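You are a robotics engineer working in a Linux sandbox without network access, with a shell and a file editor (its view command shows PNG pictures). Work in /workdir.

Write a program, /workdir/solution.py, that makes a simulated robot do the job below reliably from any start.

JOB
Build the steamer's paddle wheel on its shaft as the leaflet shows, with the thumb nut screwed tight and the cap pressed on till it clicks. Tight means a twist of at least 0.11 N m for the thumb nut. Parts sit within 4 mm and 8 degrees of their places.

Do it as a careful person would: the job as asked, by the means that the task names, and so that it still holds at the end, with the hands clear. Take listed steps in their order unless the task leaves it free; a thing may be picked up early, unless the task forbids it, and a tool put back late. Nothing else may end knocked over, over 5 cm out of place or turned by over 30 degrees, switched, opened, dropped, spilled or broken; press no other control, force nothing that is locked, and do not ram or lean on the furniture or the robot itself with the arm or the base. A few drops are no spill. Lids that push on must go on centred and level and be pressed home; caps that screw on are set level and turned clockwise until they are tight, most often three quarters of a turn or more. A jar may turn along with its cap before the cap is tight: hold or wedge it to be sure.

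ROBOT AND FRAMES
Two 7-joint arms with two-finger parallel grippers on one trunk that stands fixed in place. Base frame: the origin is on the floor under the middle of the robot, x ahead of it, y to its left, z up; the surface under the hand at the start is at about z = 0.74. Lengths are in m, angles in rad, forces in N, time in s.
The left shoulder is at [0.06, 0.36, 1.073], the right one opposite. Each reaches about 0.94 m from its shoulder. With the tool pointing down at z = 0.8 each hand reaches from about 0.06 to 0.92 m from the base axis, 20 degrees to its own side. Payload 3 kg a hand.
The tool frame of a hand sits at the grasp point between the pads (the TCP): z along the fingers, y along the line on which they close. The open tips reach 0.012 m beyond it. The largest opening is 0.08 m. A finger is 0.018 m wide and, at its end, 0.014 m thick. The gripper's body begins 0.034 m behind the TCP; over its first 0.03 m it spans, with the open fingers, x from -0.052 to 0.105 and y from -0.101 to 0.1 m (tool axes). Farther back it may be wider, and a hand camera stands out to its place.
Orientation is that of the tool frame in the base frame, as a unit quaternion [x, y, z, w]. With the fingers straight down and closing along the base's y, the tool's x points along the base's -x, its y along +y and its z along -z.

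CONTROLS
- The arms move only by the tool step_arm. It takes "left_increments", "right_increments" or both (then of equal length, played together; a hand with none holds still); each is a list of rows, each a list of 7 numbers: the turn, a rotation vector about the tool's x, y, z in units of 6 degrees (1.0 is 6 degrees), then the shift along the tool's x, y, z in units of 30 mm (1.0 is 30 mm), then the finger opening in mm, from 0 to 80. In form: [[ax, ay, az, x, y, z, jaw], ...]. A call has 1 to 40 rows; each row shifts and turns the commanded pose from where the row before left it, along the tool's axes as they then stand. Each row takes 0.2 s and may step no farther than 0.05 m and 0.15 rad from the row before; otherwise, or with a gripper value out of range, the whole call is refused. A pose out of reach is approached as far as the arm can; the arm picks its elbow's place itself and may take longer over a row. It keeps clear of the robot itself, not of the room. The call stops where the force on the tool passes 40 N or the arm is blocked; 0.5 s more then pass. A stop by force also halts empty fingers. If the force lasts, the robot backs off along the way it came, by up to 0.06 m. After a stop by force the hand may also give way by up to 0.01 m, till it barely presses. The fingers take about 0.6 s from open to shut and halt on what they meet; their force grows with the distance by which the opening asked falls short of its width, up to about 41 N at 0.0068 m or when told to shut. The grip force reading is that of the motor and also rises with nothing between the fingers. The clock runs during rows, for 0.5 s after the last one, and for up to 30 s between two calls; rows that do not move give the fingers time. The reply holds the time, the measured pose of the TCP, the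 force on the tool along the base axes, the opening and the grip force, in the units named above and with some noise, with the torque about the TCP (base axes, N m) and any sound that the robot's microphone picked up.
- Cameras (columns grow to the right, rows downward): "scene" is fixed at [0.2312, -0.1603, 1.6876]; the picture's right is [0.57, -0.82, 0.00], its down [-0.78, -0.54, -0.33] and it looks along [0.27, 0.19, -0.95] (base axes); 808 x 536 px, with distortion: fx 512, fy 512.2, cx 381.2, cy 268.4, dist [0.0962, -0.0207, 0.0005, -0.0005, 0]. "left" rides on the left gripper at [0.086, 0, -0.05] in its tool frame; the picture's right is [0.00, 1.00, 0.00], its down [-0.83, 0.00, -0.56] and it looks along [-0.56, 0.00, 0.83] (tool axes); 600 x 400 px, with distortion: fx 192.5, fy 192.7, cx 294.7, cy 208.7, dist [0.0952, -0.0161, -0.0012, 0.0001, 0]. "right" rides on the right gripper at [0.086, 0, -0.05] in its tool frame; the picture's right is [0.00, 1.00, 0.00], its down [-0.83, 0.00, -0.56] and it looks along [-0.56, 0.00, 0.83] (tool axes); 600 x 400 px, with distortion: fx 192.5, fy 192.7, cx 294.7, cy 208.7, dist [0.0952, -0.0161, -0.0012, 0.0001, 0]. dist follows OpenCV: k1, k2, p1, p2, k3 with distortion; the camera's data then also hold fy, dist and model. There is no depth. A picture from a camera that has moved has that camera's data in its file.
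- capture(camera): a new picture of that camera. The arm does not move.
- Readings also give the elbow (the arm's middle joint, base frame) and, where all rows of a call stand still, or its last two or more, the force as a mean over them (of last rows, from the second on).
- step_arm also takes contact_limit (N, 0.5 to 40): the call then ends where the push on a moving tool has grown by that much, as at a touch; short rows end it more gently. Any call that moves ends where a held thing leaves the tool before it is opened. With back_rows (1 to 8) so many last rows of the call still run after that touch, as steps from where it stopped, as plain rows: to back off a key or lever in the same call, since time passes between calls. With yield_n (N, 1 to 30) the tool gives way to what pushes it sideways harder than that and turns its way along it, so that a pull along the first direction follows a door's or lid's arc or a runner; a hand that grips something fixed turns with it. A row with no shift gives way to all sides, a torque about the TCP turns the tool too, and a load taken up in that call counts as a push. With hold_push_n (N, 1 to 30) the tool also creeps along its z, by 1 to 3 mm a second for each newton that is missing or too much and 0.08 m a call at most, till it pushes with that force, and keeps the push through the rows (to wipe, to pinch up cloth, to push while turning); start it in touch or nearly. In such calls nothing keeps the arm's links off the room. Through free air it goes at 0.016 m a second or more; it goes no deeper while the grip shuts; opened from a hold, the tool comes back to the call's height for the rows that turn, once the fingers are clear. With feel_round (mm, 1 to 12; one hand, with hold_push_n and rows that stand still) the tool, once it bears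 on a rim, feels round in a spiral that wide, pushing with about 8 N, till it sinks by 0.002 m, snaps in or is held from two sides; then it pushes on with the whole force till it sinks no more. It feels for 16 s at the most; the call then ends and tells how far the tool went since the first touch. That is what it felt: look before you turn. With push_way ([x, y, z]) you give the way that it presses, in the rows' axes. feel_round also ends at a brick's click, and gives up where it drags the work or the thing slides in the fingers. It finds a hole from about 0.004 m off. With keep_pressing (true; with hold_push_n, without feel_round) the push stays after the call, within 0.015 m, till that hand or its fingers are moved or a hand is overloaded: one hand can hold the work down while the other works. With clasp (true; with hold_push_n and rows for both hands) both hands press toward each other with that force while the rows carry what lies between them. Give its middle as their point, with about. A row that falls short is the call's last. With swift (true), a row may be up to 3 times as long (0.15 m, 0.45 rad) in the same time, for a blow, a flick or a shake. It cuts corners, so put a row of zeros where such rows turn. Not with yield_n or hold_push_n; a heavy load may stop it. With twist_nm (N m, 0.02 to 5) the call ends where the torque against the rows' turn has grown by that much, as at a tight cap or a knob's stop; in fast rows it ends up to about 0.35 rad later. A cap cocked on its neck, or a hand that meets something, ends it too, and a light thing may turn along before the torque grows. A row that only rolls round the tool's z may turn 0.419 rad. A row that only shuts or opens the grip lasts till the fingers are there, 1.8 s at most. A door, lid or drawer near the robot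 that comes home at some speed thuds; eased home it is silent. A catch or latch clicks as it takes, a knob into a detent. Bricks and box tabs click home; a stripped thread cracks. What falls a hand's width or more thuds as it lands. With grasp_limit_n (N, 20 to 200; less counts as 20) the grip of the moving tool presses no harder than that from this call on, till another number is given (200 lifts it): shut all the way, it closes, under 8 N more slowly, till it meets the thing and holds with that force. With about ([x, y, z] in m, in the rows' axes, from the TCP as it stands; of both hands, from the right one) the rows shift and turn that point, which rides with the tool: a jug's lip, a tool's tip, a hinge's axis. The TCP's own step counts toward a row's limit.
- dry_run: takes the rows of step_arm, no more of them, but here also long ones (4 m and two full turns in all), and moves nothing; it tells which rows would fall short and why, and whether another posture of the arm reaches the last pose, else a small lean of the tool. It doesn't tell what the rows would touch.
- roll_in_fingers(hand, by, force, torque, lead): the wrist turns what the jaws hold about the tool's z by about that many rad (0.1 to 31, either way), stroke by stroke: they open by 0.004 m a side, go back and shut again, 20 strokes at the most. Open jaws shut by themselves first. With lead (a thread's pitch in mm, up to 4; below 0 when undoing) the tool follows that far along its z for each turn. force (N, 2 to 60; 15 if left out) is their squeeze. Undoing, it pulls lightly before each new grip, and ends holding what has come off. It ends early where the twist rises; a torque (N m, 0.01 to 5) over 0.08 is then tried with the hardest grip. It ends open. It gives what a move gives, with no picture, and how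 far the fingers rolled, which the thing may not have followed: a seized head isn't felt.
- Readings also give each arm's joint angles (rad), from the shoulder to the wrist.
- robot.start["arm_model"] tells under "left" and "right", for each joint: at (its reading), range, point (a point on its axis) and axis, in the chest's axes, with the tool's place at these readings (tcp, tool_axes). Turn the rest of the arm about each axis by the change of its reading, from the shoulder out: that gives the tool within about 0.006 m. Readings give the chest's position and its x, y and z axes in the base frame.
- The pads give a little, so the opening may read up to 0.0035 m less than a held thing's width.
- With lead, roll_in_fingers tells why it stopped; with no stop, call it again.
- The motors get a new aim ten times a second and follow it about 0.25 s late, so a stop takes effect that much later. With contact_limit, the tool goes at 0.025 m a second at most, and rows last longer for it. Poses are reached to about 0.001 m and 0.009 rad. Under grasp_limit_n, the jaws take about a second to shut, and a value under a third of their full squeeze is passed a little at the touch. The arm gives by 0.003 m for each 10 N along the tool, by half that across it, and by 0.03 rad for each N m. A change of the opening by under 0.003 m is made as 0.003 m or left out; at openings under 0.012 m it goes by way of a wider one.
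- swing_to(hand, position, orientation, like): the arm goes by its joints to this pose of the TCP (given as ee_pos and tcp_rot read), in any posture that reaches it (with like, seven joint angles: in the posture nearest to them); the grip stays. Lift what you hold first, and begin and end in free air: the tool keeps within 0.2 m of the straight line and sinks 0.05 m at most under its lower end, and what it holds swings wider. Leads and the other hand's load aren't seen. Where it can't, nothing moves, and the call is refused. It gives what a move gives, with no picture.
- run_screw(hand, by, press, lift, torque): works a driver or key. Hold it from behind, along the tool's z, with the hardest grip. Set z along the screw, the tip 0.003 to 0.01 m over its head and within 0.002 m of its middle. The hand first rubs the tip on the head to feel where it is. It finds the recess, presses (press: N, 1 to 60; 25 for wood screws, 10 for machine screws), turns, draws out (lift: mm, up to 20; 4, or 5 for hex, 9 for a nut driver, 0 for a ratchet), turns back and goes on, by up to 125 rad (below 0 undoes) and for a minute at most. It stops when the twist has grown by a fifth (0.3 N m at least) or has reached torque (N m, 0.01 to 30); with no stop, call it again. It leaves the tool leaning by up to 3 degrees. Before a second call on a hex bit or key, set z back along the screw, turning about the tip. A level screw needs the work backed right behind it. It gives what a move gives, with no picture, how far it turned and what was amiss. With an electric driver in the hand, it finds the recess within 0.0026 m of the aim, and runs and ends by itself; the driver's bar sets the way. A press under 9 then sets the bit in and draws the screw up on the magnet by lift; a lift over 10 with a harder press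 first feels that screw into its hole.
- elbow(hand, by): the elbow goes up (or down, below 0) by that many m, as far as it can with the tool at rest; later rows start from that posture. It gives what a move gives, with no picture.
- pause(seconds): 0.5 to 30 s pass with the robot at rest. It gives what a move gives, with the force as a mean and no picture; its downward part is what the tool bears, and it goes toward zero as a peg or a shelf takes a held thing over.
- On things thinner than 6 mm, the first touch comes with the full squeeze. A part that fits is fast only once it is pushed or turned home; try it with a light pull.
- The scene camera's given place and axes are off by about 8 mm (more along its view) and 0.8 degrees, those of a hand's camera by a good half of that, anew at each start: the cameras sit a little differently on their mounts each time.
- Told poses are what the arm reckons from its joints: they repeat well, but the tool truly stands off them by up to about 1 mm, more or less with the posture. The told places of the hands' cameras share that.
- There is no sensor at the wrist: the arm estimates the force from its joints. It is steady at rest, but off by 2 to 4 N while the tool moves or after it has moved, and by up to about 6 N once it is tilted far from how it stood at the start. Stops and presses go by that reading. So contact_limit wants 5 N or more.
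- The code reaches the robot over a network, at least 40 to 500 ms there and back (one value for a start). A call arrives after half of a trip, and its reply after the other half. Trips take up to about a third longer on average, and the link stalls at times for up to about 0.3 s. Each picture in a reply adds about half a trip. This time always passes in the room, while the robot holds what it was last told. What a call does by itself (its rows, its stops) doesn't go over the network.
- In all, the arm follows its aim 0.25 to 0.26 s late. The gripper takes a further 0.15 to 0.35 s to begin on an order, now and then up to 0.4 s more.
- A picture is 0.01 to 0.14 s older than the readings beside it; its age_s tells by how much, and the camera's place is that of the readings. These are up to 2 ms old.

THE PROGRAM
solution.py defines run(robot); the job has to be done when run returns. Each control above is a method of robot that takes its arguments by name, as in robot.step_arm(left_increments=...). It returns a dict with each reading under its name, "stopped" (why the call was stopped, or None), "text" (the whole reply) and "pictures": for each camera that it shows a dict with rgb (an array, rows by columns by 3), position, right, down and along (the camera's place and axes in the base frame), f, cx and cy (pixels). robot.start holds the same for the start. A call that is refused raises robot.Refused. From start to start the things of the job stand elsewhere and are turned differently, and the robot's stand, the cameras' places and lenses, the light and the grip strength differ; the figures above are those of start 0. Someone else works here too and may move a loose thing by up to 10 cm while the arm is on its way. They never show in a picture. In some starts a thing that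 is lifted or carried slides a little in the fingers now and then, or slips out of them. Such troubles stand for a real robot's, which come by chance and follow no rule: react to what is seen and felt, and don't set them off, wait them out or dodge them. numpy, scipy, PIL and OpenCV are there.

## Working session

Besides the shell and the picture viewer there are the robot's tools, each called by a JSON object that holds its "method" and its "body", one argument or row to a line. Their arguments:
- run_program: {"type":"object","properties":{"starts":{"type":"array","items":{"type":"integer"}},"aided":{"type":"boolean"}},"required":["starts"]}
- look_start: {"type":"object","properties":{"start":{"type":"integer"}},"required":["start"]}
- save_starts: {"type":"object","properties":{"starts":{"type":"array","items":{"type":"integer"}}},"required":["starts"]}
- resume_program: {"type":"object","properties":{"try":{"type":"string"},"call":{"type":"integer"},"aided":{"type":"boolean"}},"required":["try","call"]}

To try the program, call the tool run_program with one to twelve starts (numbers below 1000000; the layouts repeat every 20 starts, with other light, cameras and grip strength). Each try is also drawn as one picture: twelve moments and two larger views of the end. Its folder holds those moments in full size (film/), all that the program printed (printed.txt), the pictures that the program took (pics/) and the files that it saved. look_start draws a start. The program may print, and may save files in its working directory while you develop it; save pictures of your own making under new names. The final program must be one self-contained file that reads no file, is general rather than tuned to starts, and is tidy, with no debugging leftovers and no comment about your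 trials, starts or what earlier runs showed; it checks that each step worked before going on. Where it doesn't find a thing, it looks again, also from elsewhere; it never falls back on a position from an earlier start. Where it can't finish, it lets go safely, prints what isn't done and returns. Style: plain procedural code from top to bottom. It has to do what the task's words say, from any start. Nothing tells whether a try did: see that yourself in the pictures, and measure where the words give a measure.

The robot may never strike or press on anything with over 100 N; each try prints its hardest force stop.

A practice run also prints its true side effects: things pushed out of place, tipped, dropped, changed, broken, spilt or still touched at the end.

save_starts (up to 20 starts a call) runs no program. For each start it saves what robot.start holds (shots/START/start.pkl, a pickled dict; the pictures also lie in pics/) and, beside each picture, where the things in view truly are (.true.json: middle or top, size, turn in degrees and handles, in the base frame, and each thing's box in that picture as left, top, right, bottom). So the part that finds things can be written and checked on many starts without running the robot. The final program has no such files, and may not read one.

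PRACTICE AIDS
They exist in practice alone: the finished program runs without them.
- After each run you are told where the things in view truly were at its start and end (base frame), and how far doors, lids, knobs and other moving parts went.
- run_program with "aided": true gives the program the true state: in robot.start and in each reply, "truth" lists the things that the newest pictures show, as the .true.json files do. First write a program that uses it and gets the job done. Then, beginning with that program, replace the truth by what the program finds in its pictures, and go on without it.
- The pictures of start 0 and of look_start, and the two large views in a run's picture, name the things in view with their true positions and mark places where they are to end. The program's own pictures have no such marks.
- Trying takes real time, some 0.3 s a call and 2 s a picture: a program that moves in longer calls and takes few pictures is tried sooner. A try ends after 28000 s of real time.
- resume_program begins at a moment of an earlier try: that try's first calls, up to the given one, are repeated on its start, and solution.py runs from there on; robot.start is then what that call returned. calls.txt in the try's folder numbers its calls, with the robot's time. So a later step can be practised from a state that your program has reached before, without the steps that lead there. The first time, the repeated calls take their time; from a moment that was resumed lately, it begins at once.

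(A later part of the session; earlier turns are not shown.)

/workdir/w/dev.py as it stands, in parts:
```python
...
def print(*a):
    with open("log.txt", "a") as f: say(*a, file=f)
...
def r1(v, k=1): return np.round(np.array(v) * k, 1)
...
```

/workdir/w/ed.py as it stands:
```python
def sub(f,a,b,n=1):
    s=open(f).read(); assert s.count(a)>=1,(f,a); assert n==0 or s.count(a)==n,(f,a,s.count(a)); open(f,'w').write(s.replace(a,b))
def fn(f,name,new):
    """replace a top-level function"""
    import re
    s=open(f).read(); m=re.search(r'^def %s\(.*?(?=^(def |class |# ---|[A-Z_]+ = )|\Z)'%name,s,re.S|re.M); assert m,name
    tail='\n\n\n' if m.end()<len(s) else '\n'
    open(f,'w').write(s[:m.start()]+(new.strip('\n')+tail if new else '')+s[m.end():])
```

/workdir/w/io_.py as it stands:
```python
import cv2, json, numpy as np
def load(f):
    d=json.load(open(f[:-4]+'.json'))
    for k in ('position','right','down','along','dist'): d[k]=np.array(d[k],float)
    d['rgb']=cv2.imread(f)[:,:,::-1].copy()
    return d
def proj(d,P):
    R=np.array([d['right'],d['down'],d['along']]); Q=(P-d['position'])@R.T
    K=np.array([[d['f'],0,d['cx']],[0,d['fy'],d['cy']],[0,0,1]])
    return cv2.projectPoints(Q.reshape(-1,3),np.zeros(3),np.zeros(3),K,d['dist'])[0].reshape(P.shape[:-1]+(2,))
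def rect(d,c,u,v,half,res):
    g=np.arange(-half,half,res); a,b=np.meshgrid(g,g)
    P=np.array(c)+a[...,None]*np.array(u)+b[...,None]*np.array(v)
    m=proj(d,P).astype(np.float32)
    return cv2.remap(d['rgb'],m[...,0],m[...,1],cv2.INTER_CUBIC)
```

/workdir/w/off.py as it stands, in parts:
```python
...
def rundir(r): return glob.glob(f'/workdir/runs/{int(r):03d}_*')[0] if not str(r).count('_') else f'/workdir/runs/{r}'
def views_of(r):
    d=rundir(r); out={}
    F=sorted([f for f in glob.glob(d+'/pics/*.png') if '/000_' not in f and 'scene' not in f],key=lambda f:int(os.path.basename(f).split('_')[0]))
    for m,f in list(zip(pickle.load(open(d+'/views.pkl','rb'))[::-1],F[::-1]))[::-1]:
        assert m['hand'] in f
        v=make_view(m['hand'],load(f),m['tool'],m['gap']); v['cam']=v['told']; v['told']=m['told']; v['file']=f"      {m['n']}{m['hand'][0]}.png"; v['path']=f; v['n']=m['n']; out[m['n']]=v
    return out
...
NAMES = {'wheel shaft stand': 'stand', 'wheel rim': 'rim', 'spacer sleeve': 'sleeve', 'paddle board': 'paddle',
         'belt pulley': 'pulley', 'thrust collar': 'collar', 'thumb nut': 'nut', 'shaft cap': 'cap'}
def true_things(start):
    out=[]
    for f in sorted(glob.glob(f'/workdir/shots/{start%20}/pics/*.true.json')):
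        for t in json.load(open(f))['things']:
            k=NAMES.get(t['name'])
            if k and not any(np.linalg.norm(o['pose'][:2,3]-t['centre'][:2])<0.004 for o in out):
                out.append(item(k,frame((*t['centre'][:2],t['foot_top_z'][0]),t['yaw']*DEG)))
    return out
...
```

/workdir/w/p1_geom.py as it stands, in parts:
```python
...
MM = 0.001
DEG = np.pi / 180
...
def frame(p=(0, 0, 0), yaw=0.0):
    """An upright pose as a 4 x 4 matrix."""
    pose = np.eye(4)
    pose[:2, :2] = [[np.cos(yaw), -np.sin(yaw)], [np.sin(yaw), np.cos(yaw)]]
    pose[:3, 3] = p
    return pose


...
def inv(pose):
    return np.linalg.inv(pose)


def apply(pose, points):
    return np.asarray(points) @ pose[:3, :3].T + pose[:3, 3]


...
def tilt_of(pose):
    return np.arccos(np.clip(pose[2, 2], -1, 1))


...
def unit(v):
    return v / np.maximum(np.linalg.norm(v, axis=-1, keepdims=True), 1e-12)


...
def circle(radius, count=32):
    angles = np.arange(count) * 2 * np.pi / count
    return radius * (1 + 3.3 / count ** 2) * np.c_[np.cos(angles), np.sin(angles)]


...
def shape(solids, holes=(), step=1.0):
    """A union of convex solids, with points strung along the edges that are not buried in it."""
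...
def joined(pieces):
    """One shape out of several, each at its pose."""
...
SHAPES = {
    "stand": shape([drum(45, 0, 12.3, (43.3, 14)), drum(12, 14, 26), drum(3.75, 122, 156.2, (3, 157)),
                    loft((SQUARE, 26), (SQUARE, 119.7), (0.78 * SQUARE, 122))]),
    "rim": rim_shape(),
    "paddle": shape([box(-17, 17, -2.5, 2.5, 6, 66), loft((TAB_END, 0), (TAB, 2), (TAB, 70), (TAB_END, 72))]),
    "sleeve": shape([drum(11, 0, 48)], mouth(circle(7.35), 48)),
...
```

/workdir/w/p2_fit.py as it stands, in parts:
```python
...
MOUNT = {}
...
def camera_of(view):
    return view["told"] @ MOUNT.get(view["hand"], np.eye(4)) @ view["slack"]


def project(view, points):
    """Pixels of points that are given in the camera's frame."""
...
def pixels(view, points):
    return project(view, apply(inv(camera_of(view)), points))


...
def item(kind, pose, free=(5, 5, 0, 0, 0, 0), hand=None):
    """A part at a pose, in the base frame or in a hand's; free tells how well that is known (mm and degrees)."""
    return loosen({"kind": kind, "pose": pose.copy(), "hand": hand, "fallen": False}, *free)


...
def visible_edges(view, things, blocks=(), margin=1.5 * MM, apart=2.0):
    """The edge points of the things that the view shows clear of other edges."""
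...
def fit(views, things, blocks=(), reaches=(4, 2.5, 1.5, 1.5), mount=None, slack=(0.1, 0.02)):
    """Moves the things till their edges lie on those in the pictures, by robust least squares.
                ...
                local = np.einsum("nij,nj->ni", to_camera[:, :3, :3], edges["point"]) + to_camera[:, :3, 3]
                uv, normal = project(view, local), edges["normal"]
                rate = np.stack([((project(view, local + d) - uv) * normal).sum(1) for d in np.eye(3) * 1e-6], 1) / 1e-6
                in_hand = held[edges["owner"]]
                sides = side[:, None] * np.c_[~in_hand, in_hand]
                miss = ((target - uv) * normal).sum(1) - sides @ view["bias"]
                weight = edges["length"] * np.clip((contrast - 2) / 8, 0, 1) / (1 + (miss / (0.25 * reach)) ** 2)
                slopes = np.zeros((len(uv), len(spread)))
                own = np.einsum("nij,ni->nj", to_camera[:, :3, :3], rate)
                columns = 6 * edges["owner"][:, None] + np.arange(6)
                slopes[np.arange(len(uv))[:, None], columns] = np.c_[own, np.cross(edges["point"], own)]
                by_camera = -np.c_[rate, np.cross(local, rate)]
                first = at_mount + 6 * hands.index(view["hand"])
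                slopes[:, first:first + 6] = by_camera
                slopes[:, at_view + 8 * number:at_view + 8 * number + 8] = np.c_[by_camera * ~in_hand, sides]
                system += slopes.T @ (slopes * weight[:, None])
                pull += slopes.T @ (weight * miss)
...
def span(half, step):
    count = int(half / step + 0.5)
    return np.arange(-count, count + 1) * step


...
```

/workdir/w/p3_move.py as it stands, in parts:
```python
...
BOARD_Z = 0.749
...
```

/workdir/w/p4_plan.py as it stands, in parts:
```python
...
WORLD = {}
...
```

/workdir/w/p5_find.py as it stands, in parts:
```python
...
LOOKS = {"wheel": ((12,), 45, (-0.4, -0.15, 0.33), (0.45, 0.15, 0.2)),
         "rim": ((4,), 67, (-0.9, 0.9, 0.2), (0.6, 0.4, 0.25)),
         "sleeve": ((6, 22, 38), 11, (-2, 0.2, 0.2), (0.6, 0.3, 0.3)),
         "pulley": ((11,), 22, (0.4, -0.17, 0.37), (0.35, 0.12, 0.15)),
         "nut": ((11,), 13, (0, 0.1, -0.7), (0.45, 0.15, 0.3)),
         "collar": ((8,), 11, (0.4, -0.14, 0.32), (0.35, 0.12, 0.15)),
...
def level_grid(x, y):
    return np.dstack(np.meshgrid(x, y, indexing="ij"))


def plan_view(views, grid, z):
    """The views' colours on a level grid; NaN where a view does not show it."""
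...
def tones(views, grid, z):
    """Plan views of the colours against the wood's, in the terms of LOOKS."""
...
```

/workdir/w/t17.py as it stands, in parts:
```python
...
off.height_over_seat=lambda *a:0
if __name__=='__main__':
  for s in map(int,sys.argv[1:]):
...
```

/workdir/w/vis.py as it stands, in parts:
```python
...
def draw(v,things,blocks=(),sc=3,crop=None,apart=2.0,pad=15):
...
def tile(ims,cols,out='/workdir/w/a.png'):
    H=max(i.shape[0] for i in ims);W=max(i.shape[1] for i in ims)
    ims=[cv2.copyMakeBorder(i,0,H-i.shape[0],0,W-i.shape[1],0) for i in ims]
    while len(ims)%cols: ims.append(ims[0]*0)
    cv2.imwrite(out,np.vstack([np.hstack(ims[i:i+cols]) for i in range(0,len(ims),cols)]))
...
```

```bash
cd /workdir/w; grep -h "skip\|TRUTH" ../runs/024_*/log.txt | grep skip | head; cat > t49.py <<'E'
from off import *
R=[]
for d in sorted(glob.glob('/workdir/runs/024_*')):
    log=pickle.load(open(d+'/drops.pkl','rb')); old=true_things(int(d[-3:])); old=[(t['kind'],t['pose'][:2,3],0) for t in old]; row=[]
    for i,L in enumerate(log):
        now={}
        for t in L['truth']:
            k=NAMES.get(t['name'])
            if k: now[(k,)+tuple(t['centre'])]=t
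        for key,t in now.items():
            if not any(k==key[0] and np.linalg.norm(p-key[1:3])<0.003 and abs(tl-t['tilt'])<3 for k,p,tl in old) and key[0]!='stand':
                row.append(f"{i}{key[0][:3]}:z{t['centre'][2]*1000-749:.0f}/t{t['tilt']:.0f}")
        old=[(k[0],np.array(k[1:3]),t['tilt']) for k,t in now.items()]+old
    print(d[-3:],*row)
print(t)
E
python3 t49.py
```

```text
skip nut Unfinished('there is no room to take the nut')
skip cap Unfinished('there is no room to take the cap')
skip pulley Setback('the fingers met something at the pulley')
skip paddle Setback('the paddle is not where it was')
skip cap Unfinished('there is no room to take the cap')
skip nut Unfinished('there is no room to take the nut')
skip paddle Setback('the fingers met something at the paddle')
skip cap Unfinished('there is no room to take the cap')
skip cap Unfinished('there is no room to take the cap')
skip collar Setback('the collar is not between the fingers')
300 0sle:z24/t0 0pad:z2/t90 1pad:z36/t0 1col:z5/t0 1cap:z8/t113 2pad:z16/t95
301 0sle:z24/t0 0pad:z2/t90 0nut:z13/t90 1nut:z13/t90 1cap:z-1/t90 2rim:z9/t0 2pad:z10/t90 2pad:z36/t27
302 0sle:z24/t0 0pad:z44/t0 0nut:z7/t0 1pad:z2/t105 1col:z5/t0 2pad:z2/t90
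303 0sle:z24/t0 0pad:z17/t78 0pad:z35/t33 0nut:z7/t0 1pad:z35/t31 1col:z5/t0 1cap:z8/t0 2pul:z6/t0 2nut:z7/t0
304 0sle:z24/t0 0pad:z17/t90 0nut:z13/t90 1pad:z44/t0 1col:z5/t0 2pul:z6/t180 2nut:z13/t90
305 0sle:z24/t0 0pad:z44/t0 1pad:z25/t90 1col:z5/t0 2rim:z10/t177 2pad:z35/t33 2pad:z24/t66 2pul:z6/t0
306 0sle:z24/t0 0pad:z37/t23 0pad:z10/t90 1pad:z2/t90 1col:z5/t0 1cap:z8/t90 2rim:z22/t12 2pad:z36/t29 2pad:z23/t78 2pul:z6/t0 2col:z5/t0
307 0sle:z11/t90 0pad:z35/t32 0pad:z26/t63 1pad:z37/t20 1col:z5/t0 1cap:z8/t0 2rim:z19/t9 2sle:z11/t90 2pad:z34/t36 2pad:z7/t91 2pad:z10/t90 2pul:z6/t0 2nut:z13/t90
308 0sle:z39/t0 0pad:z2/t90 0nut:z7/t0 1pad:z17/t90 1col:z5/t0 2rim:z22/t12 2pad:z2/t90 2nut:z8/t11 2cap:z8/t0
309 0sle:z39/t0 0pad:z36/t27 0pad:z18/t75 0nut:z12/t55 1pad:z35/t34 1pad:z17/t78 1pad:z17/t90 1col:z20/t0 1cap:z8/t90 2rim:z17/t7 2pad:z2/t90 2pad:z33/t40 2pad:z2/t90 2pul:z6/t0
310 0pad:z35/t34 0pad:z17/t78 1pad:z21/t106 1col:z5/t0 2rim:z18/t8 2pad:z8/t100 2pad:z15/t81 2pad:z2/t90 2pul:z21/t0
311 0sle:z24/t0 0pad:z36/t26 0pad:z22/t69 0nut:z7/t0 1pad:z35/t34 1pad:z20/t73 1pad:z19/t106 1col:z20/t0 1cap:z8/t113 2rim:z9/t0 2pad:z8/t99 2pad:z25/t90 2pad:z15/t81
{'name': 'shaft cap', 'centre': [0.561, -0.006, 0.757], 'size': [0.016, 0.016, 0.016], 'yaw': 156.0, 'tilt': 113, 'foot_top_z': [0.744, 0.77]}
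```

```bash
cd /workdir/w; cat > t50.py <<'E'
from off import *
rnd=int(sys.argv[1]); ims=[]
for d in sorted(glob.glob('/workdir/runs/024_*')):
    r=d.split('/')[-1]; L=pickle.load(open(d+'/drops.pkl','rb'))[rnd]; V=views_of(r); arm,mount,world,*_=pickle.load(open(d+f'/state_r{rnd}.pkl','rb')); MOUNT.update(mount)
    at=[a for k,a,s in L['drops'] if k=='paddle']
    if not at: continue
    p=np.r_[at[0][:2,3],.77]; v=V[L['views'][1]]
    u=pixels(v,p).astype(int); x0,y0=np.clip(u-[80,60],0,[440,280]); v['file']=r+'.png'; ims.append(draw(v,[item('peg',frame((0,0,0)))],sc=2.5,crop=(x0,y0,x0+160,y0+120)))
tile(ims,4)
E
python3 t50.py 0
```

```text
(no output)
```

View /workdir/w/a.png

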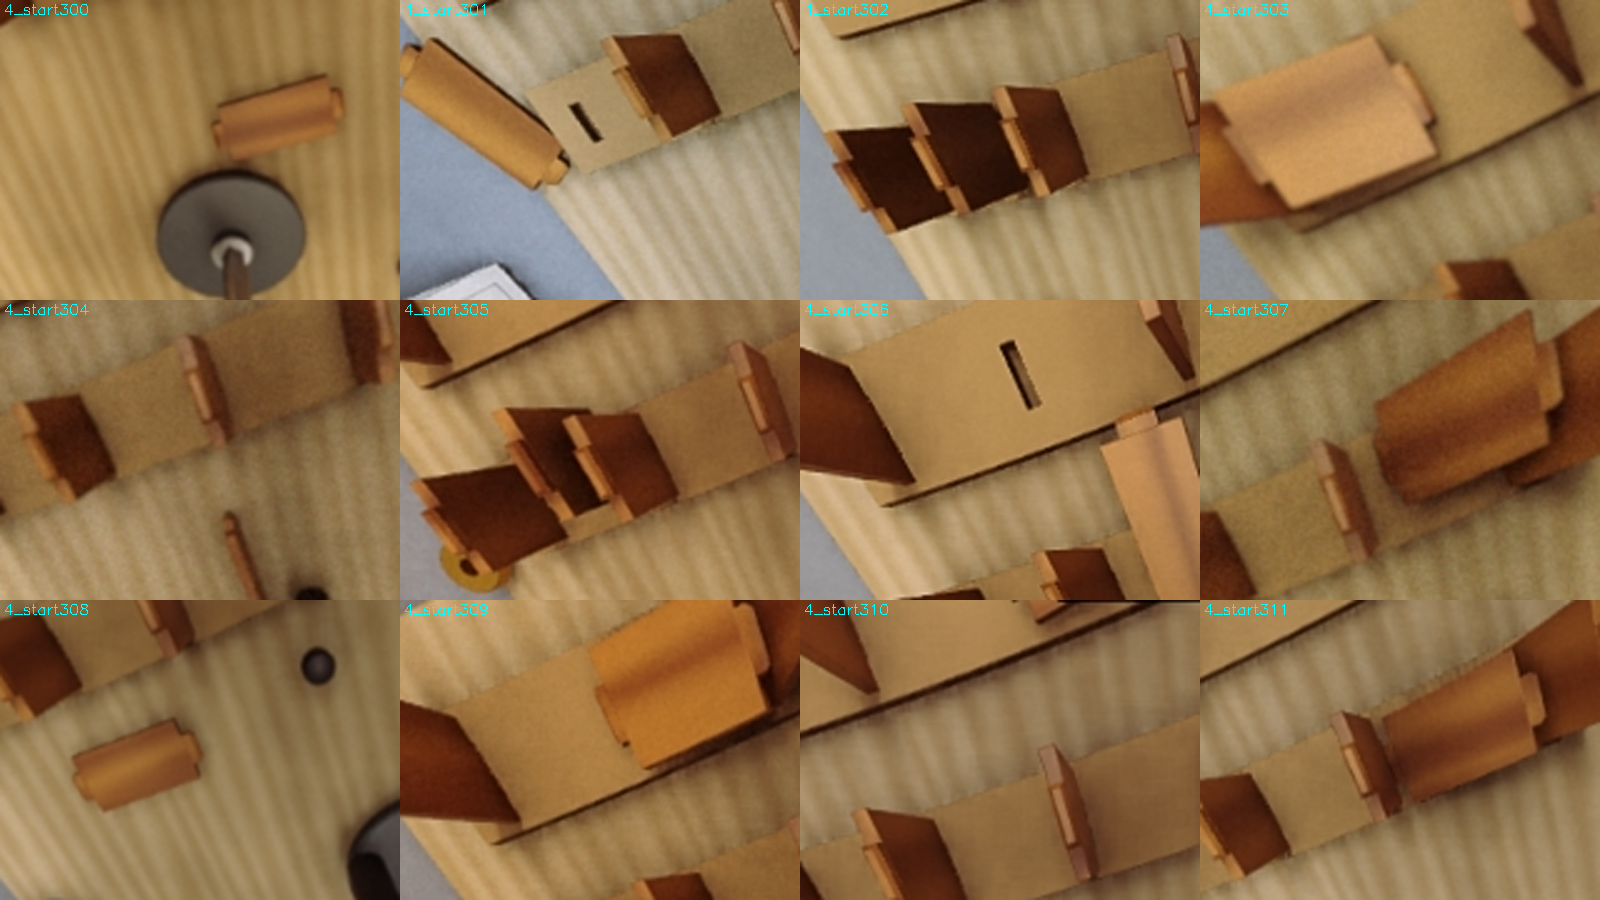

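```bash
cd /workdir/w; cat > t51.py <<'E'
from off import *
import collections
S=collections.defaultdict(list); ims=[]
for d in sorted(glob.glob('/workdir/runs/024_*')):
    r=d.split('/')[-1]; L=pickle.load(open(d+'/drops.pkl','rb'))[2]; V=views_of(r); arm,mount,world,*_=pickle.load(open(d+'/state_r2.pkl','rb')); MOUNT.update(mount); WORLD.update(world)
    vs=[V[n] for n in L['views'][:3]]; B=WORLD['board']['pose']
    T={tuple(t['centre']):t for t in L['truth'] if NAMES.get(t['name'])=='paddle'}
    for c,t in T.items():
        key='up' if t['tilt']<3 else 'flat' if c[2]<.762 else 'other'
        S[key]+=list(tones(vs,np.array([[c[:2]]]),c[2]+.002)[:,0,0])
    g=level_grid(span(.13,.02),span(.1,.02))@B[:2,:2].T+B[:2,3]; S['wood']+=list(tones(vs,g,.749).reshape(-1,3))
    g=level_grid(np.array([.01,.07,-.05]),np.array([-.19,-.262]))@B[:2,:2].T+B[:2,3]; S['rack']+=list(tones(vs[:1],g,.757).reshape(-1,3))
    if len(ims)<6:
        v=vs[1]; on=level_grid(span(0.14, 0.01), span(0.3, 0.01)) @ B[:2, :2].T + B[:2, 3]; wood=np.nanmedian(plan_view([v],on,BOARD_Z),(0,1,2))
        R,G,Bl=np.moveaxis(np.log((v['smooth']+2)/wood),2,0); ims.append(np.clip((R-G)*400,0,255).astype(np.uint8)[60:360,:,None].repeat(3,2))
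for k,a in S.items(): print(k,len(a),np.nanpercentile(a,[3,25,50,75,97],axis=0).T.round(2).tolist())
tile(ims,2)
E
python3 t51.py
```

```text
up 177 [[-2.1, -1.51, -1.26, -0.99, -0.08], [0.13, 0.49, 0.57, 0.66, 0.8], [-0.63, -0.43, -0.33, -0.24, -0.02]]
other 63 [[-1.66, -0.99, -0.54, -0.23, 0.12], [0.1, 0.21, 0.32, 0.52, 0.66], [-0.7, -0.46, -0.31, -0.12, 0.04]]
flat 48 [[-0.73, -0.44, -0.26, -0.1, -0.02], [0.1, 0.15, 0.21, 0.29, 0.41], [-0.5, -0.36, -0.21, -0.07, 0.05]]
wood 5940 [[-1.78, -0.22, 0.05, 0.17, 0.3], [-0.17, -0.05, -0.03, -0.0, 0.42], [-0.17, -0.0, 0.04, 0.1, 0.37]]
rack 72 [[-1.16, -0.36, -0.13, -0.04, 0.02], [0.03, 0.05, 0.08, 0.18, 0.46], [-0.4, -0.2, -0.16, -0.14, -0.02]]
```

View /workdir/w/a.png

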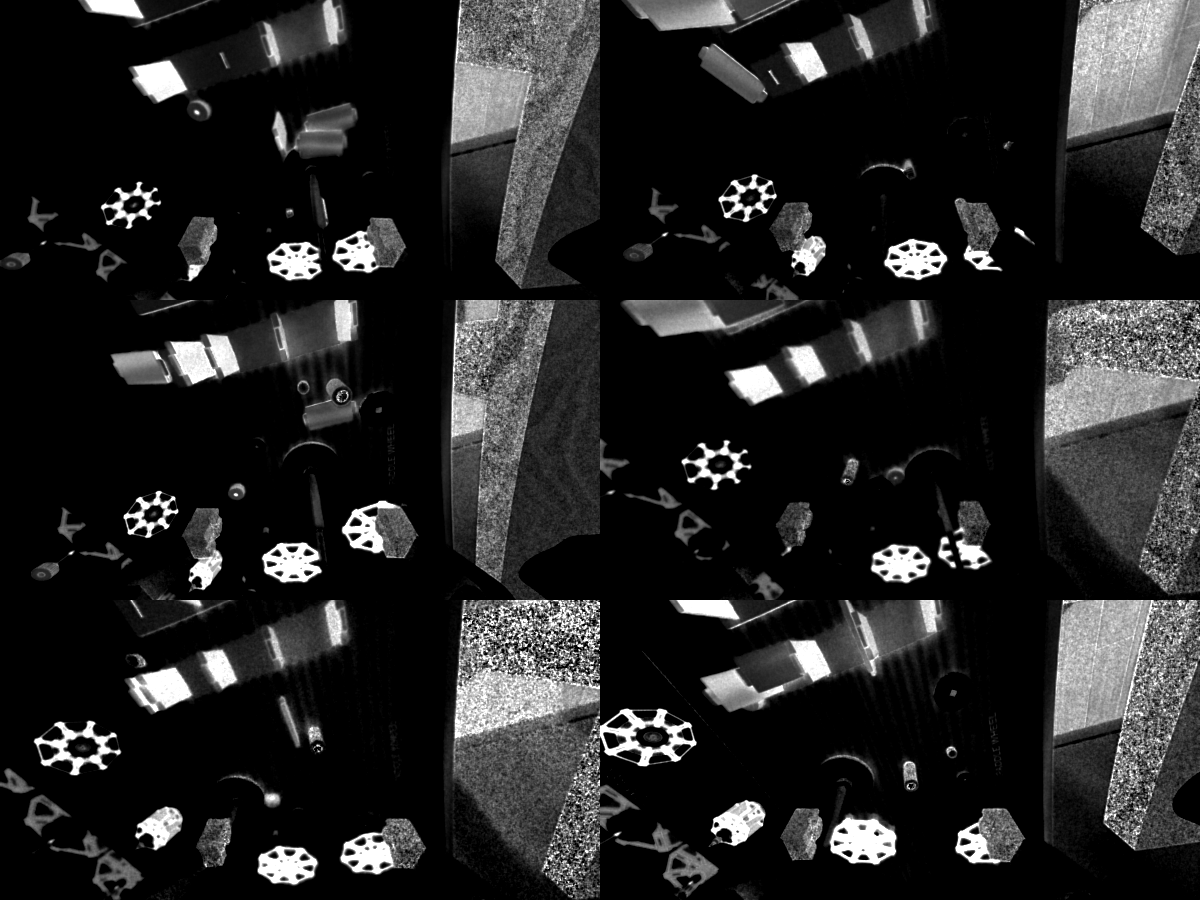

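```bash
cd /workdir/w; cat > hunt.py <<'E'
RANDOM = np.random.default_rng(0)


def wood_of(views):
    board = WORLD["board"]["pose"]
    on_board = level_grid(span(0.14, 0.01), span(0.3, 0.01)) @ board[:2, :2].T + board[:2, 3]
    return np.nanmedian(plan_view(views, on_board, BOARD_Z), (1, 2), keepdims=True)


def clues(view, kind, known):
    """For each pixel the products of its slopes and its likeness to the kind, as far as known things do not explain them."""
    red, green, blue = np.moveaxis(np.log((view["smooth"] + 2) / wood_of([view])[0]), 2, 0)
    colour, spread = LOOKS[kind][2:]
    like = np.exp(-0.5 * (((np.dstack([green, red - green, blue - green]) - colour) / spread) ** 2).sum(2))
    for thing in known:
        local = apply(inv(camera_of(view)) @ thing["pose"], SHAPES[thing["kind"]]["point"])
        if thing["kind"] == kind and (local[:, 2] > 0.02).all():
            outline = cv2.convexHull(project(view, local).round().astype(np.int32))
            like = np.minimum(like, cv2.erode(cv2.fillConvexPoly(np.ones_like(like), outline, 0.2), np.ones((3, 3))))
    fresh = np.ones(like.shape)
    fresh[tuple(visible_edges(view, known, apart=0)["uv"].round().astype(int).T[::-1])] = 0
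    gx, gy = (cv2.Sobel(view["smooth"], -1, *d, scale=0.125) for d in ((1, 0), (0, 1)))
    slopes = np.dstack([(gx * gx).sum(2), (gx * gy).sum(2), (gy * gy).sum(2)])
    return np.dstack([slopes * cv2.erode(fresh, np.ones((3, 3)))[..., None], like]).astype(np.float32)


def clues_at(view, image, local):
    """The clues at points that are given in the camera's frame; zeros beyond the picture."""
    column, row = (project(view, local) + 1.5).astype(int).T
    height, width = image.shape[:2]
    return np.pad(image, ((1, 1), (1, 1), (0, 0)))[np.clip(row, 0, height + 1), np.clip(column, 0, width + 1)]


def agreement(views, images, kind, middles, turns):
    """How well the clues bear out a part at each of many poses, given by its middle and its rotation matrix."""
    model, scores = SHAPES[kind], 0
    count = int(60 / (1 - 0.9 * model["smooth"].mean()))
    some = np.searchsorted(np.cumsum(model["span"]), (np.arange(count) + 0.5) / count * model["span"].sum())
    point, along, n1, n2 = (model[key][some] for key in ("point", "along", "n1", "n2"))
    point = point - middle_of(kind)
    for view, image in zip(views, images):
        back = inv(camera_of(view))
        axes, origins = back[:3, :3] @ turns, apply(back, middles)
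        eye = -np.einsum("nij,ni->nj", axes, origins)
        face1, face2 = (eye @ n.T > (point * n).sum(1) for n in (n1, n2))
        pose, edge = np.nonzero(np.where(model["smooth"][some], face1 != face2, face1 | face2))
        local = (point @ axes.transpose(0, 2, 1))[pose, edge] + origins[pose]
        run = (along @ axes.transpose(0, 2, 1))[pose, edge]
        dx, dy = unit(run[:, :2] * local[:, 2:] - local[:, :2] * run[:, 2:]).T
        xx, xy, yy, like = clues_at(view, image, local).T
        lengthwise = np.maximum(xx * dx * dx + 2 * xy * dx * dy + yy * dy * dy, 0)
        across, lengthwise = np.sqrt(np.maximum(xx + yy - lengthwise, 0)), np.sqrt(lengthwise)
        value = like * LW + (across - lengthwise) / (across + lengthwise + 8) * (E0 + like * E1)
        scores = scores + np.bincount(pose, value, len(turns)) / np.maximum(np.bincount(pose, minlength=len(turns)), 1)
    return scores / len(views)


def middle_of(kind):
    return np.array([0, 0, SHAPES[kind]["point"][:, 2].max() / 2])


def hunt(kind, views, known, spots):
    """The likeliest poses of a part that may lie in any way with its middle at one of the spots, best first."""
    raw = [clues(view, kind, known) for view in views]
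    size = np.linalg.norm(SHAPES[kind]["point"] - middle_of(kind), axis=1).max()
    odds = np.mean([clues_at(v, cv2.blur(image, (3, 3)), apply(inv(camera_of(v)), spots))[:, 3] for v, image in zip(views, raw)], 0) ** PW
    middles = spots[RANDOM.choice(len(spots), N0, p=odds / odds.sum())]
    turns = Rotation.random(N0, RANDOM).as_matrix()
    for count, step, blur in SCHEDULE:
        images = [cv2.GaussianBlur(image, (0, 0), blur) for image in raw]
        best = np.argsort(-agreement(views, images, kind, middles, turns))[:count]
        middles, turns, tries = middles[best], turns[best], 4000 // count
        for _ in range(3):
            change = RANDOM.normal(size=(count, tries, 6)) * step * MM * RANDOM.random((count, tries, 1))
            change[:, 0] = 0
            middles = (middles[:, None] + change[..., :3]).reshape(-1, 3)
            turns = Rotation.from_rotvec(change[..., 3:].reshape(-1, 3) * 2 / size).as_matrix() @ np.repeat(turns, tries, 0)
            scores = agreement(views, images, kind, middles, turns)
            best = scores.reshape(count, tries).argmax(1) + np.arange(count) * tries
            middles, turns = middles[best], turns[best]
    parts = []
    for middle, turn, s in zip(middles, turns, scores[best]):
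        pose = np.block([[turn, (middle - turn @ middle_of(kind))[:, None]], [np.zeros(3), 1]])
        parts.append(dict(item(kind, pose, (3, 3, 3, 10, 10, 10)), score=s))
    return sorted(parts, key=lambda p: -p["score"])
LW, E0, E1, PW, N0 = 0.5, 0.5, 1, 4, 30000
SCHEDULE = ((200, 6, 3), (60, 4, 2), (20, 2, 1.2), (10, 1, 0.8))
E
cat > t52.py <<'E'
from off import *
LOOKS['paddle']=((),0,(-0.7,0.42,-0.3),(0.9,0.2,0.25))
exec(open('hunt.py').read())
def cases(starts,rnd,kinds):
    for s in starts:
        r=f'024_start{s}'; d=rundir(r); log=pickle.load(open(d+'/drops.pkl','rb')); L=log[rnd]; V=views_of(r)
        arm,mount,world,*_=pickle.load(open(d+f'/state_r{rnd}.pkl','rb')); MOUNT.update(mount); WORLD.update(world); SHAPES['wheel']=joined(WORLD['built'])
        T=list({(NAMES.get(t['name']),)+tuple(t['centre']):t for t in L['truth'] if NAMES.get(t['name'])}.values())
        known=[]
        for th in WORLD['things']:
            if th['kind'] in ('rack','peg','wheel'): known.append(th); continue
            m=[t for t in T if NAMES[t['name']]==th['kind'] and np.linalg.norm(t['centre'][:2]-th['pose'][:2,3])<.003 and t['tilt']<3]
            if m: known.append(th); T=[t for t in T if t is not m[0]]
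        for kind in kinds:
            lost=[t for t in T if NAMES[t['name']]==kind]
            if lost: yield r,[V[n] for n in L['views']],list(known),kind,lost
def board_spots(): return apply(WORLD['board']['pose'],np.stack(np.meshgrid(span(.2,.004),span(.38,.004),np.arange(-.002,.05,.004)),-1).reshape(-1,3))
def err(p,lost):
    c=apply(p['pose'],middle_of(p['kind'])); t=min(lost,key=lambda t:np.linalg.norm(t['centre']-c)); tl=tilt_of(p['pose'])/DEG
    dt=abs(tl-t['tilt']) if p['kind'] in('nut','cap','rim') else min(abs(tl-t['tilt']),abs(180-tl-t['tilt']))
    return np.linalg.norm(t['centre']-c)*1000,dt,t
if __name__=='__main__':
    for r,vs,known,kind,lost in cases(range(300,312),int(sys.argv[1]),sys.argv[2].split(',')):
        for i in range(len(lost)):
            t0=time.time(); P=hunt(kind,vs,known,board_spots()); t1=time.time(); blocks=[(SHAPES[k['kind']],k['pose']) for k in known]; row=[]
            for p in P[:4]:
                fit([dict(v) for v in vs],[p],blocks,reaches=(3,2,1.5),slack=(0.4,0.04)); e=err(p,lost); row.append(f"s{p['score']:.2f} m{p['match']:.2f} e{e[0]:.0f}/{e[1]:.0f}")
            p=max(P[:4],key=lambda p:p['match']*p['score']); e=err(p,lost)
            print(r[-3:],kind,f"z{e[2]['centre'][2]*1000-749:.0f} t{e[2]['tilt']}",'OK ' if e[0]<4 and e[1]<8 else 'BAD',' | '.join(row),f'{t1-t0:.0f}s',flush=True); known.append(p)
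E
OMP_NUM_THREADS=1 python3 t52.py 0 paddle
```

```text
300 paddle z2 t90 BAD s0.34 m0.43 e161/3 | s0.33 m0.47 e140/6 | s0.33 m0.45 e145/9 | s0.33 m0.46 e134/2 4s
301 paddle z2 t90 OK  s0.46 m0.92 e2/2 | s0.46 m0.97 e2/0 | s0.46 m0.79 e2/2 | s0.46 m0.73 e1/5 3s
302 paddle z44 t0 BAD s0.47 m0.57 e262/82 | s0.45 m0.53 e279/88 | s0.44 m0.58 e268/80 | s0.42 m0.48 e261/67 3s
303 paddle z17 t78 OK  s0.40 m0.76 e2/0 | s0.38 m0.56 e24/5 | s0.37 m0.44 e8/2 | s0.37 m0.52 e22/5 3s
303 paddle z17 t78 BAD s0.36 m0.70 e406/10 | s0.35 m0.51 e408/11 | s0.35 m0.46 e415/0 | s0.34 m0.77 e407/10 3s
304 paddle z17 t90 BAD s0.55 m0.82 e2/8 | s0.55 m0.67 e4/14 | s0.55 m0.76 e3/12 | s0.54 m0.73 e6/14 3s
305 paddle z44 t0 OK  s0.43 m0.91 e1/0 | s0.43 m0.81 e3/0 | s0.43 m0.78 e3/0 | s0.42 m0.90 e1/0 3s
306 paddle z37 t23 BAD s0.52 m0.62 e216/61 | s0.52 m0.69 e230/60 | s0.51 m0.59 e211/41 | s0.51 m0.52 e204/9 3s
306 paddle z10 t90 OK  s0.45 m0.86 e1/1 | s0.41 m0.61 e7/9 | s0.38 m0.46 e161/58 | s0.38 m0.46 e176/47 3s
307 paddle z26 t63 OK  s0.42 m0.79 e2/0 | s0.42 m0.80 e1/1 | s0.41 m0.55 e13/52 | s0.41 m0.00 e42/17 3s
307 paddle z26 t63 BAD s0.36 m0.71 e128/17 | s0.35 m0.64 e128/18 | s0.34 m0.56 e117/6 | s0.33 m0.66 e127/13 3s
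308 paddle z2 t90 BAD s0.49 m0.70 e5/0 | s0.49 m0.70 e5/0 | s0.49 m0.70 e5/0 | s0.49 m0.70 e5/0 3s
309 paddle z18 t75 OK  s0.43 m0.88 e2/0 | s0.43 m0.87 e2/0 | s0.43 m0.86 e2/0 | s0.43 m0.87 e2/0 3s
309 paddle z36 t27 BAD s0.36 m0.49 e344/61 | s0.36 m0.49 e355/55 | s0.36 m0.64 e348/62 | s0.35 m0.77 e359/59 3s
310 paddle z35 t34 BAD s0.31 m0.67 e336/53 | s0.30 m0.67 e326/55 | s0.30 m0.59 e130/2 | s0.30 m0.61 e127/10 3s
310 paddle z17 t78 BAD s0.31 m0.51 e121/6 | s0.31 m0.66 e154/5 | s0.31 m0.00 e151/11 | s0.30 m0.71 e154/11 3s
311 paddle z22 t69 BAD s0.40 m0.00 e29/20 | s0.40 m1.00 e30/17 | s0.40 m0.00 e31/21 | s0.39 m0.00 e33/14 3s
311 paddle z36 t26 BAD s0.34 m0.55 e238/58 | s0.33 m0.57 e227/60 | s0.33 m0.78 e234/63 | s0.33 m0.32 e182/59 3s
```

```bash
cd /workdir/w; cat > t53.py <<'E'
from t52 import *
ims=[]
for r,vs,known,kind,lost in cases((300,302,306,310),0,['paddle']):
    P=hunt(kind,vs,known,board_spots()); p=P[0]; print(r,r1(apply(inv(WORLD['board']['pose']),apply(p['pose'],middle_of(kind))),1000))
    for v in (vs[0],vs[1],vs[2]):
        c=clues(v,kind,known); im=np.dstack([np.sqrt(c[...,0]+c[...,2])*12,c[...,3]*255,c[...,3]*255]).clip(0,255).astype(np.uint8)
        im=np.ascontiguousarray(im)
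        for u in visible_edges(v,[p],apart=0)['uv']: cv2.circle(im,tuple(u.astype(int)),0,(0,0,255),-1)
        for t in lost: cv2.circle(im,tuple(pixels(v,np.array(t['centre'])).astype(int)),4,(255,0,255),1)
        ims.append(im[:330,30:570])
tile(ims,3)
E
python3 t53.py
```

```text
024_start300 [-213.1  -22.6    0.7]
024_start302 [-200.5 -184.6   -1.8]
024_start306 [-198.6  -49.4    4.2]
024_start310 [  43.1 -184.    -4.9]
```

View /workdir/w/a.png

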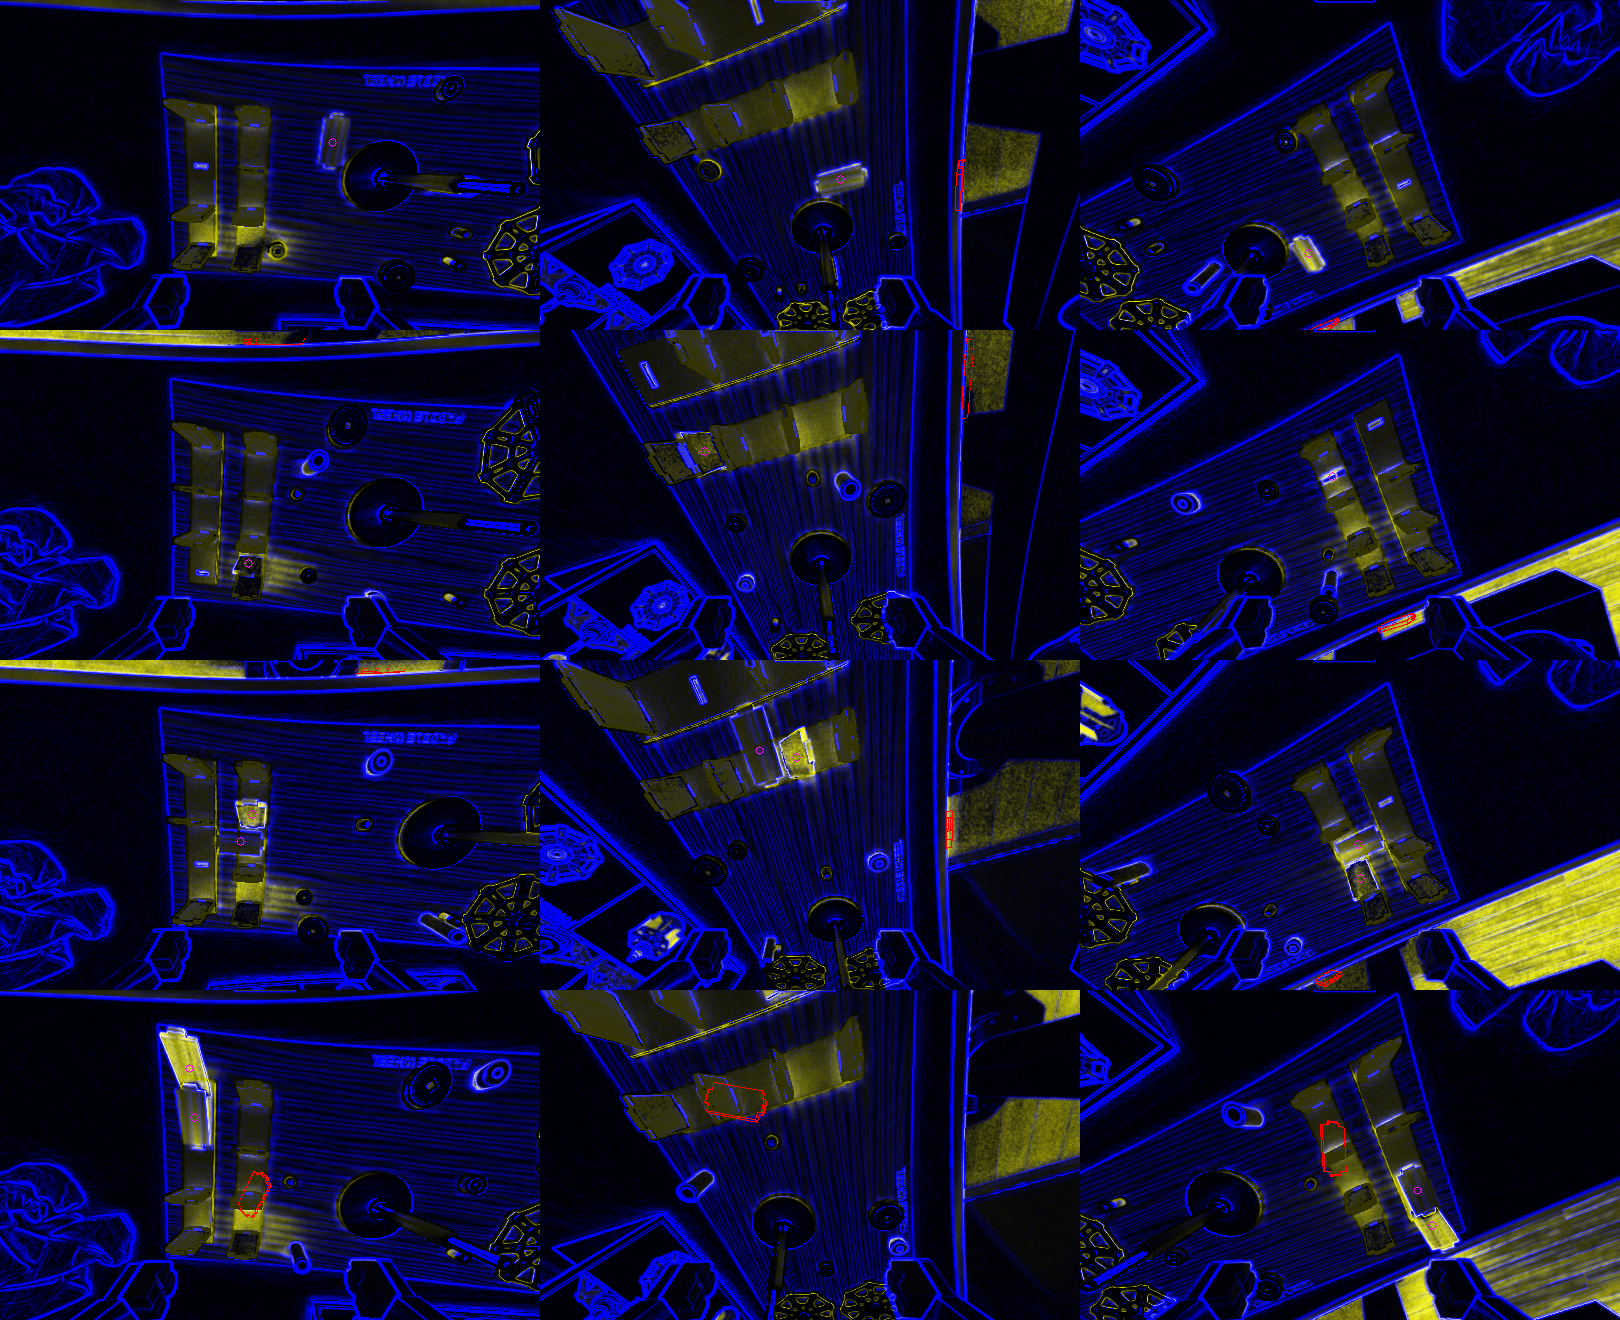

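```bash
cd /workdir/w; cat > e3.py <<'E'
from ed import *
fn('hunt.py','clues_at','''
def clues_at(view, image, local):
    """The clues at points that are given in the camera's frame, and their worth: more from near, none beyond the picture."""
    uv = (project(view, local) + 0.5).astype(int)
    inside = np.clip(uv, 0, np.array(image.shape[1::-1]) - 1)
    return image[inside[:, 1], inside[:, 0]].T, (uv == inside).all(1) / (local ** 2).sum(1) ** DP
''')
sub('hunt.py','model, scores = SHAPES[kind], 0','model, scores, total = SHAPES[kind], 0, 1e-9')
sub('hunt.py','xx, xy, yy, like = clues_at(view, image, local).T','(xx, xy, yy, like), worth = clues_at(view, image, local)')
sub('hunt.py','''        scores = scores + np.bincount(pose, value, len(turns)) / np.maximum(np.bincount(pose, minlength=len(turns)), 1)
    return scores / len(views)''','''        worth = worth * (FS + np.linalg.norm(np.cross(unit(local), run), axis=1)) * np.where(face1 != face2, 1, IW)[pose, edge]
        scores, total = scores + np.bincount(pose, value * worth, len(turns)), total + np.bincount(pose, worth, len(turns))
    return scores / (total + T0)''')
sub('hunt.py','''    odds = np.mean([clues_at(v, cv2.blur(image, (3, 3)), apply(inv(camera_of(v)), spots))[:, 3] for v, image in zip(views, raw)], 0) ** PW
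''','''    odds, total = 0, 1e-9
    for view, image in zip(views, raw):
        edgy = cv2.blur(image[..., 3], (3, 3)) * np.minimum(np.sqrt(image[..., 0] + image[..., 2]), 8)
        value, worth = clues_at(view, cv2.GaussianBlur(edgy, (0, 0), size / MM * OB), apply(inv(camera_of(view)), spots))
        odds, total = odds + value * worth, total + worth
    odds = (odds / total) ** PW
''')
sub('hunt.py','LW, E0, E1, PW, N0 = 0.5, 0.5, 1, 4, 30000','LW, E0, E1, PW, N0, DP, IW, FS, T0, OB = 0.15, 0.5, 1, 4, 30000, 1.5, 0.5, 0, 500, 0.25')
sub('t52.py','span(.2,.004),span(.38,.004)','np.arange(-.165,.2,.004),span(.38,.004)')
sub('t52.py',"if __name__=='__main__':","if __name__=='__main__':\n    exec(' '.join(sys.argv[3:]))")
E
python3 e3.py; export OMP_NUM_THREADS=1; python3 t52.py 0 paddle > o1.txt & python3 t52.py 0 paddle 'LW=0.0;E0=0.2;N0=60000' > o2.txt; wait; cut -c1-70 o1.txt | paste - <(cut -c18-70 o2.txt)
```

```text
300 paddle z2 t90 BAD s0.25 m0.61 e6/1 | s0.25 m0.52 e6/3 | s0.25 m0.6	 BAD s0.15 m0.92 e252/2 | s0.14 m0.63 e7/2 | s0.14 m0
301 paddle z2 t90 OK  s0.35 m0.97 e2/0 | s0.35 m0.97 e2/0 | s0.35 m0.9	 OK  s0.20 m0.97 e2/0 | s0.20 m0.97 e2/0 | s0.19 m0.9
302 paddle z44 t0 BAD s0.39 m0.66 e274/89 | s0.38 m0.62 e277/87 | s0.3	 BAD s0.24 m0.56 e273/84 | s0.24 m0.71 e269/88 | s0.2
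303 paddle z35 t33 BAD s0.34 m0.51 e17/8 | s0.33 m0.56 e25/5 | s0.33 m	3 BAD s0.19 m0.54 e23/18 | s0.19 m0.54 e29/26 | s0.19
303 paddle z17 t78 BAD s0.31 m0.51 e7/1 | s0.31 m0.26 e19/21 | s0.31 m	8 BAD s0.20 m0.60 e7/4 | s0.19 m0.32 e14/0 | s0.18 m0
304 paddle z17 t90 BAD s0.37 m0.79 e5/8 | s0.37 m0.75 e6/17 | s0.37 m0	0 OK  s0.22 m0.78 e2/17 | s0.22 m0.84 e1/5 | s0.22 m0
305 paddle z44 t0 OK  s0.35 m0.91 e1/0 | s0.35 m0.90 e1/0 | s0.35 m0.9	 OK  s0.20 m0.86 e7/0 | s0.20 m0.86 e7/0 | s0.20 m0.8
306 paddle z37 t23 BAD s0.36 m0.52 e192/65 | s0.36 m0.60 e167/58 | s0.	3 BAD s0.22 m0.65 e172/66 | s0.22 m0.63 e187/64 | s0.
306 paddle z10 t90 OK  s0.39 m0.88 e1/1 | s0.38 m0.50 e185/55 | s0.38 	3 BAD s0.19 m0.49 e190/64 | s0.18 m0.36 e222/21 | s0.
307 paddle z26 t63 OK  s0.44 m0.82 e3/1 | s0.40 m0.58 e11/7 | s0.40 m0	3 OK  s0.26 m0.79 e2/0 | s0.25 m0.77 e5/0 | s0.25 m0.
307 paddle z35 t32 OK  s0.30 m0.92 e1/0 | s0.29 m0.91 e3/1 | s0.28 m0.	2 OK  s0.18 m0.93 e1/1 | s0.17 m0.92 e1/1 | s0.17 m0.
308 paddle z2 t90 OK  s0.36 m0.98 e1/0 | s0.36 m0.98 e1/0 | s0.35 m0.9	 OK  s0.20 m0.98 e1/0 | s0.20 m0.98 e1/0 | s0.20 m0.9
309 paddle z18 t75 OK  s0.41 m0.89 e2/1 | s0.41 m0.89 e3/1 | s0.41 m0.	5 OK  s0.24 m0.87 e3/1 | s0.24 m0.86 e2/1 | s0.24 m0.
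309 paddle z36 t27 OK  s0.27 m0.91 e2/2 | s0.27 m0.93 e2/2 | s0.26 m0.	7 OK  s0.15 m0.93 e2/1 | s0.15 m0.90 e2/1 | s0.15 m0.
310 paddle z17 t78 OK  s0.37 m0.93 e2/1 | s0.37 m0.56 e15/1 | s0.37 m0	8 OK  s0.23 m0.44 e16/3 | s0.22 m0.40 e18/3 | s0.21 m
310 paddle z35 t34 OK  s0.34 m0.51 e29/5 | s0.33 m0.96 e3/1 | s0.33 m0	4 BAD s0.20 m0.91 e4/2 | s0.19 m0.45 e32/8 | s0.19 m0
311 paddle z22 t69 OK  s0.35 m0.90 e3/1 | s0.35 m0.82 e4/3 | s0.34 m0.	9 OK  s0.21 m0.88 e1/3 | s0.21 m0.82 e4/4 | s0.21 m0.
311 paddle z36 t26 OK  s0.31 m0.99 e2/0 | s0.31 m0.99 e1/1 | s0.31 m0.	6 OK  s0.18 m0.96 e1/1 | s0.18 m0.96 e3/1 | s0.18 m0.
```

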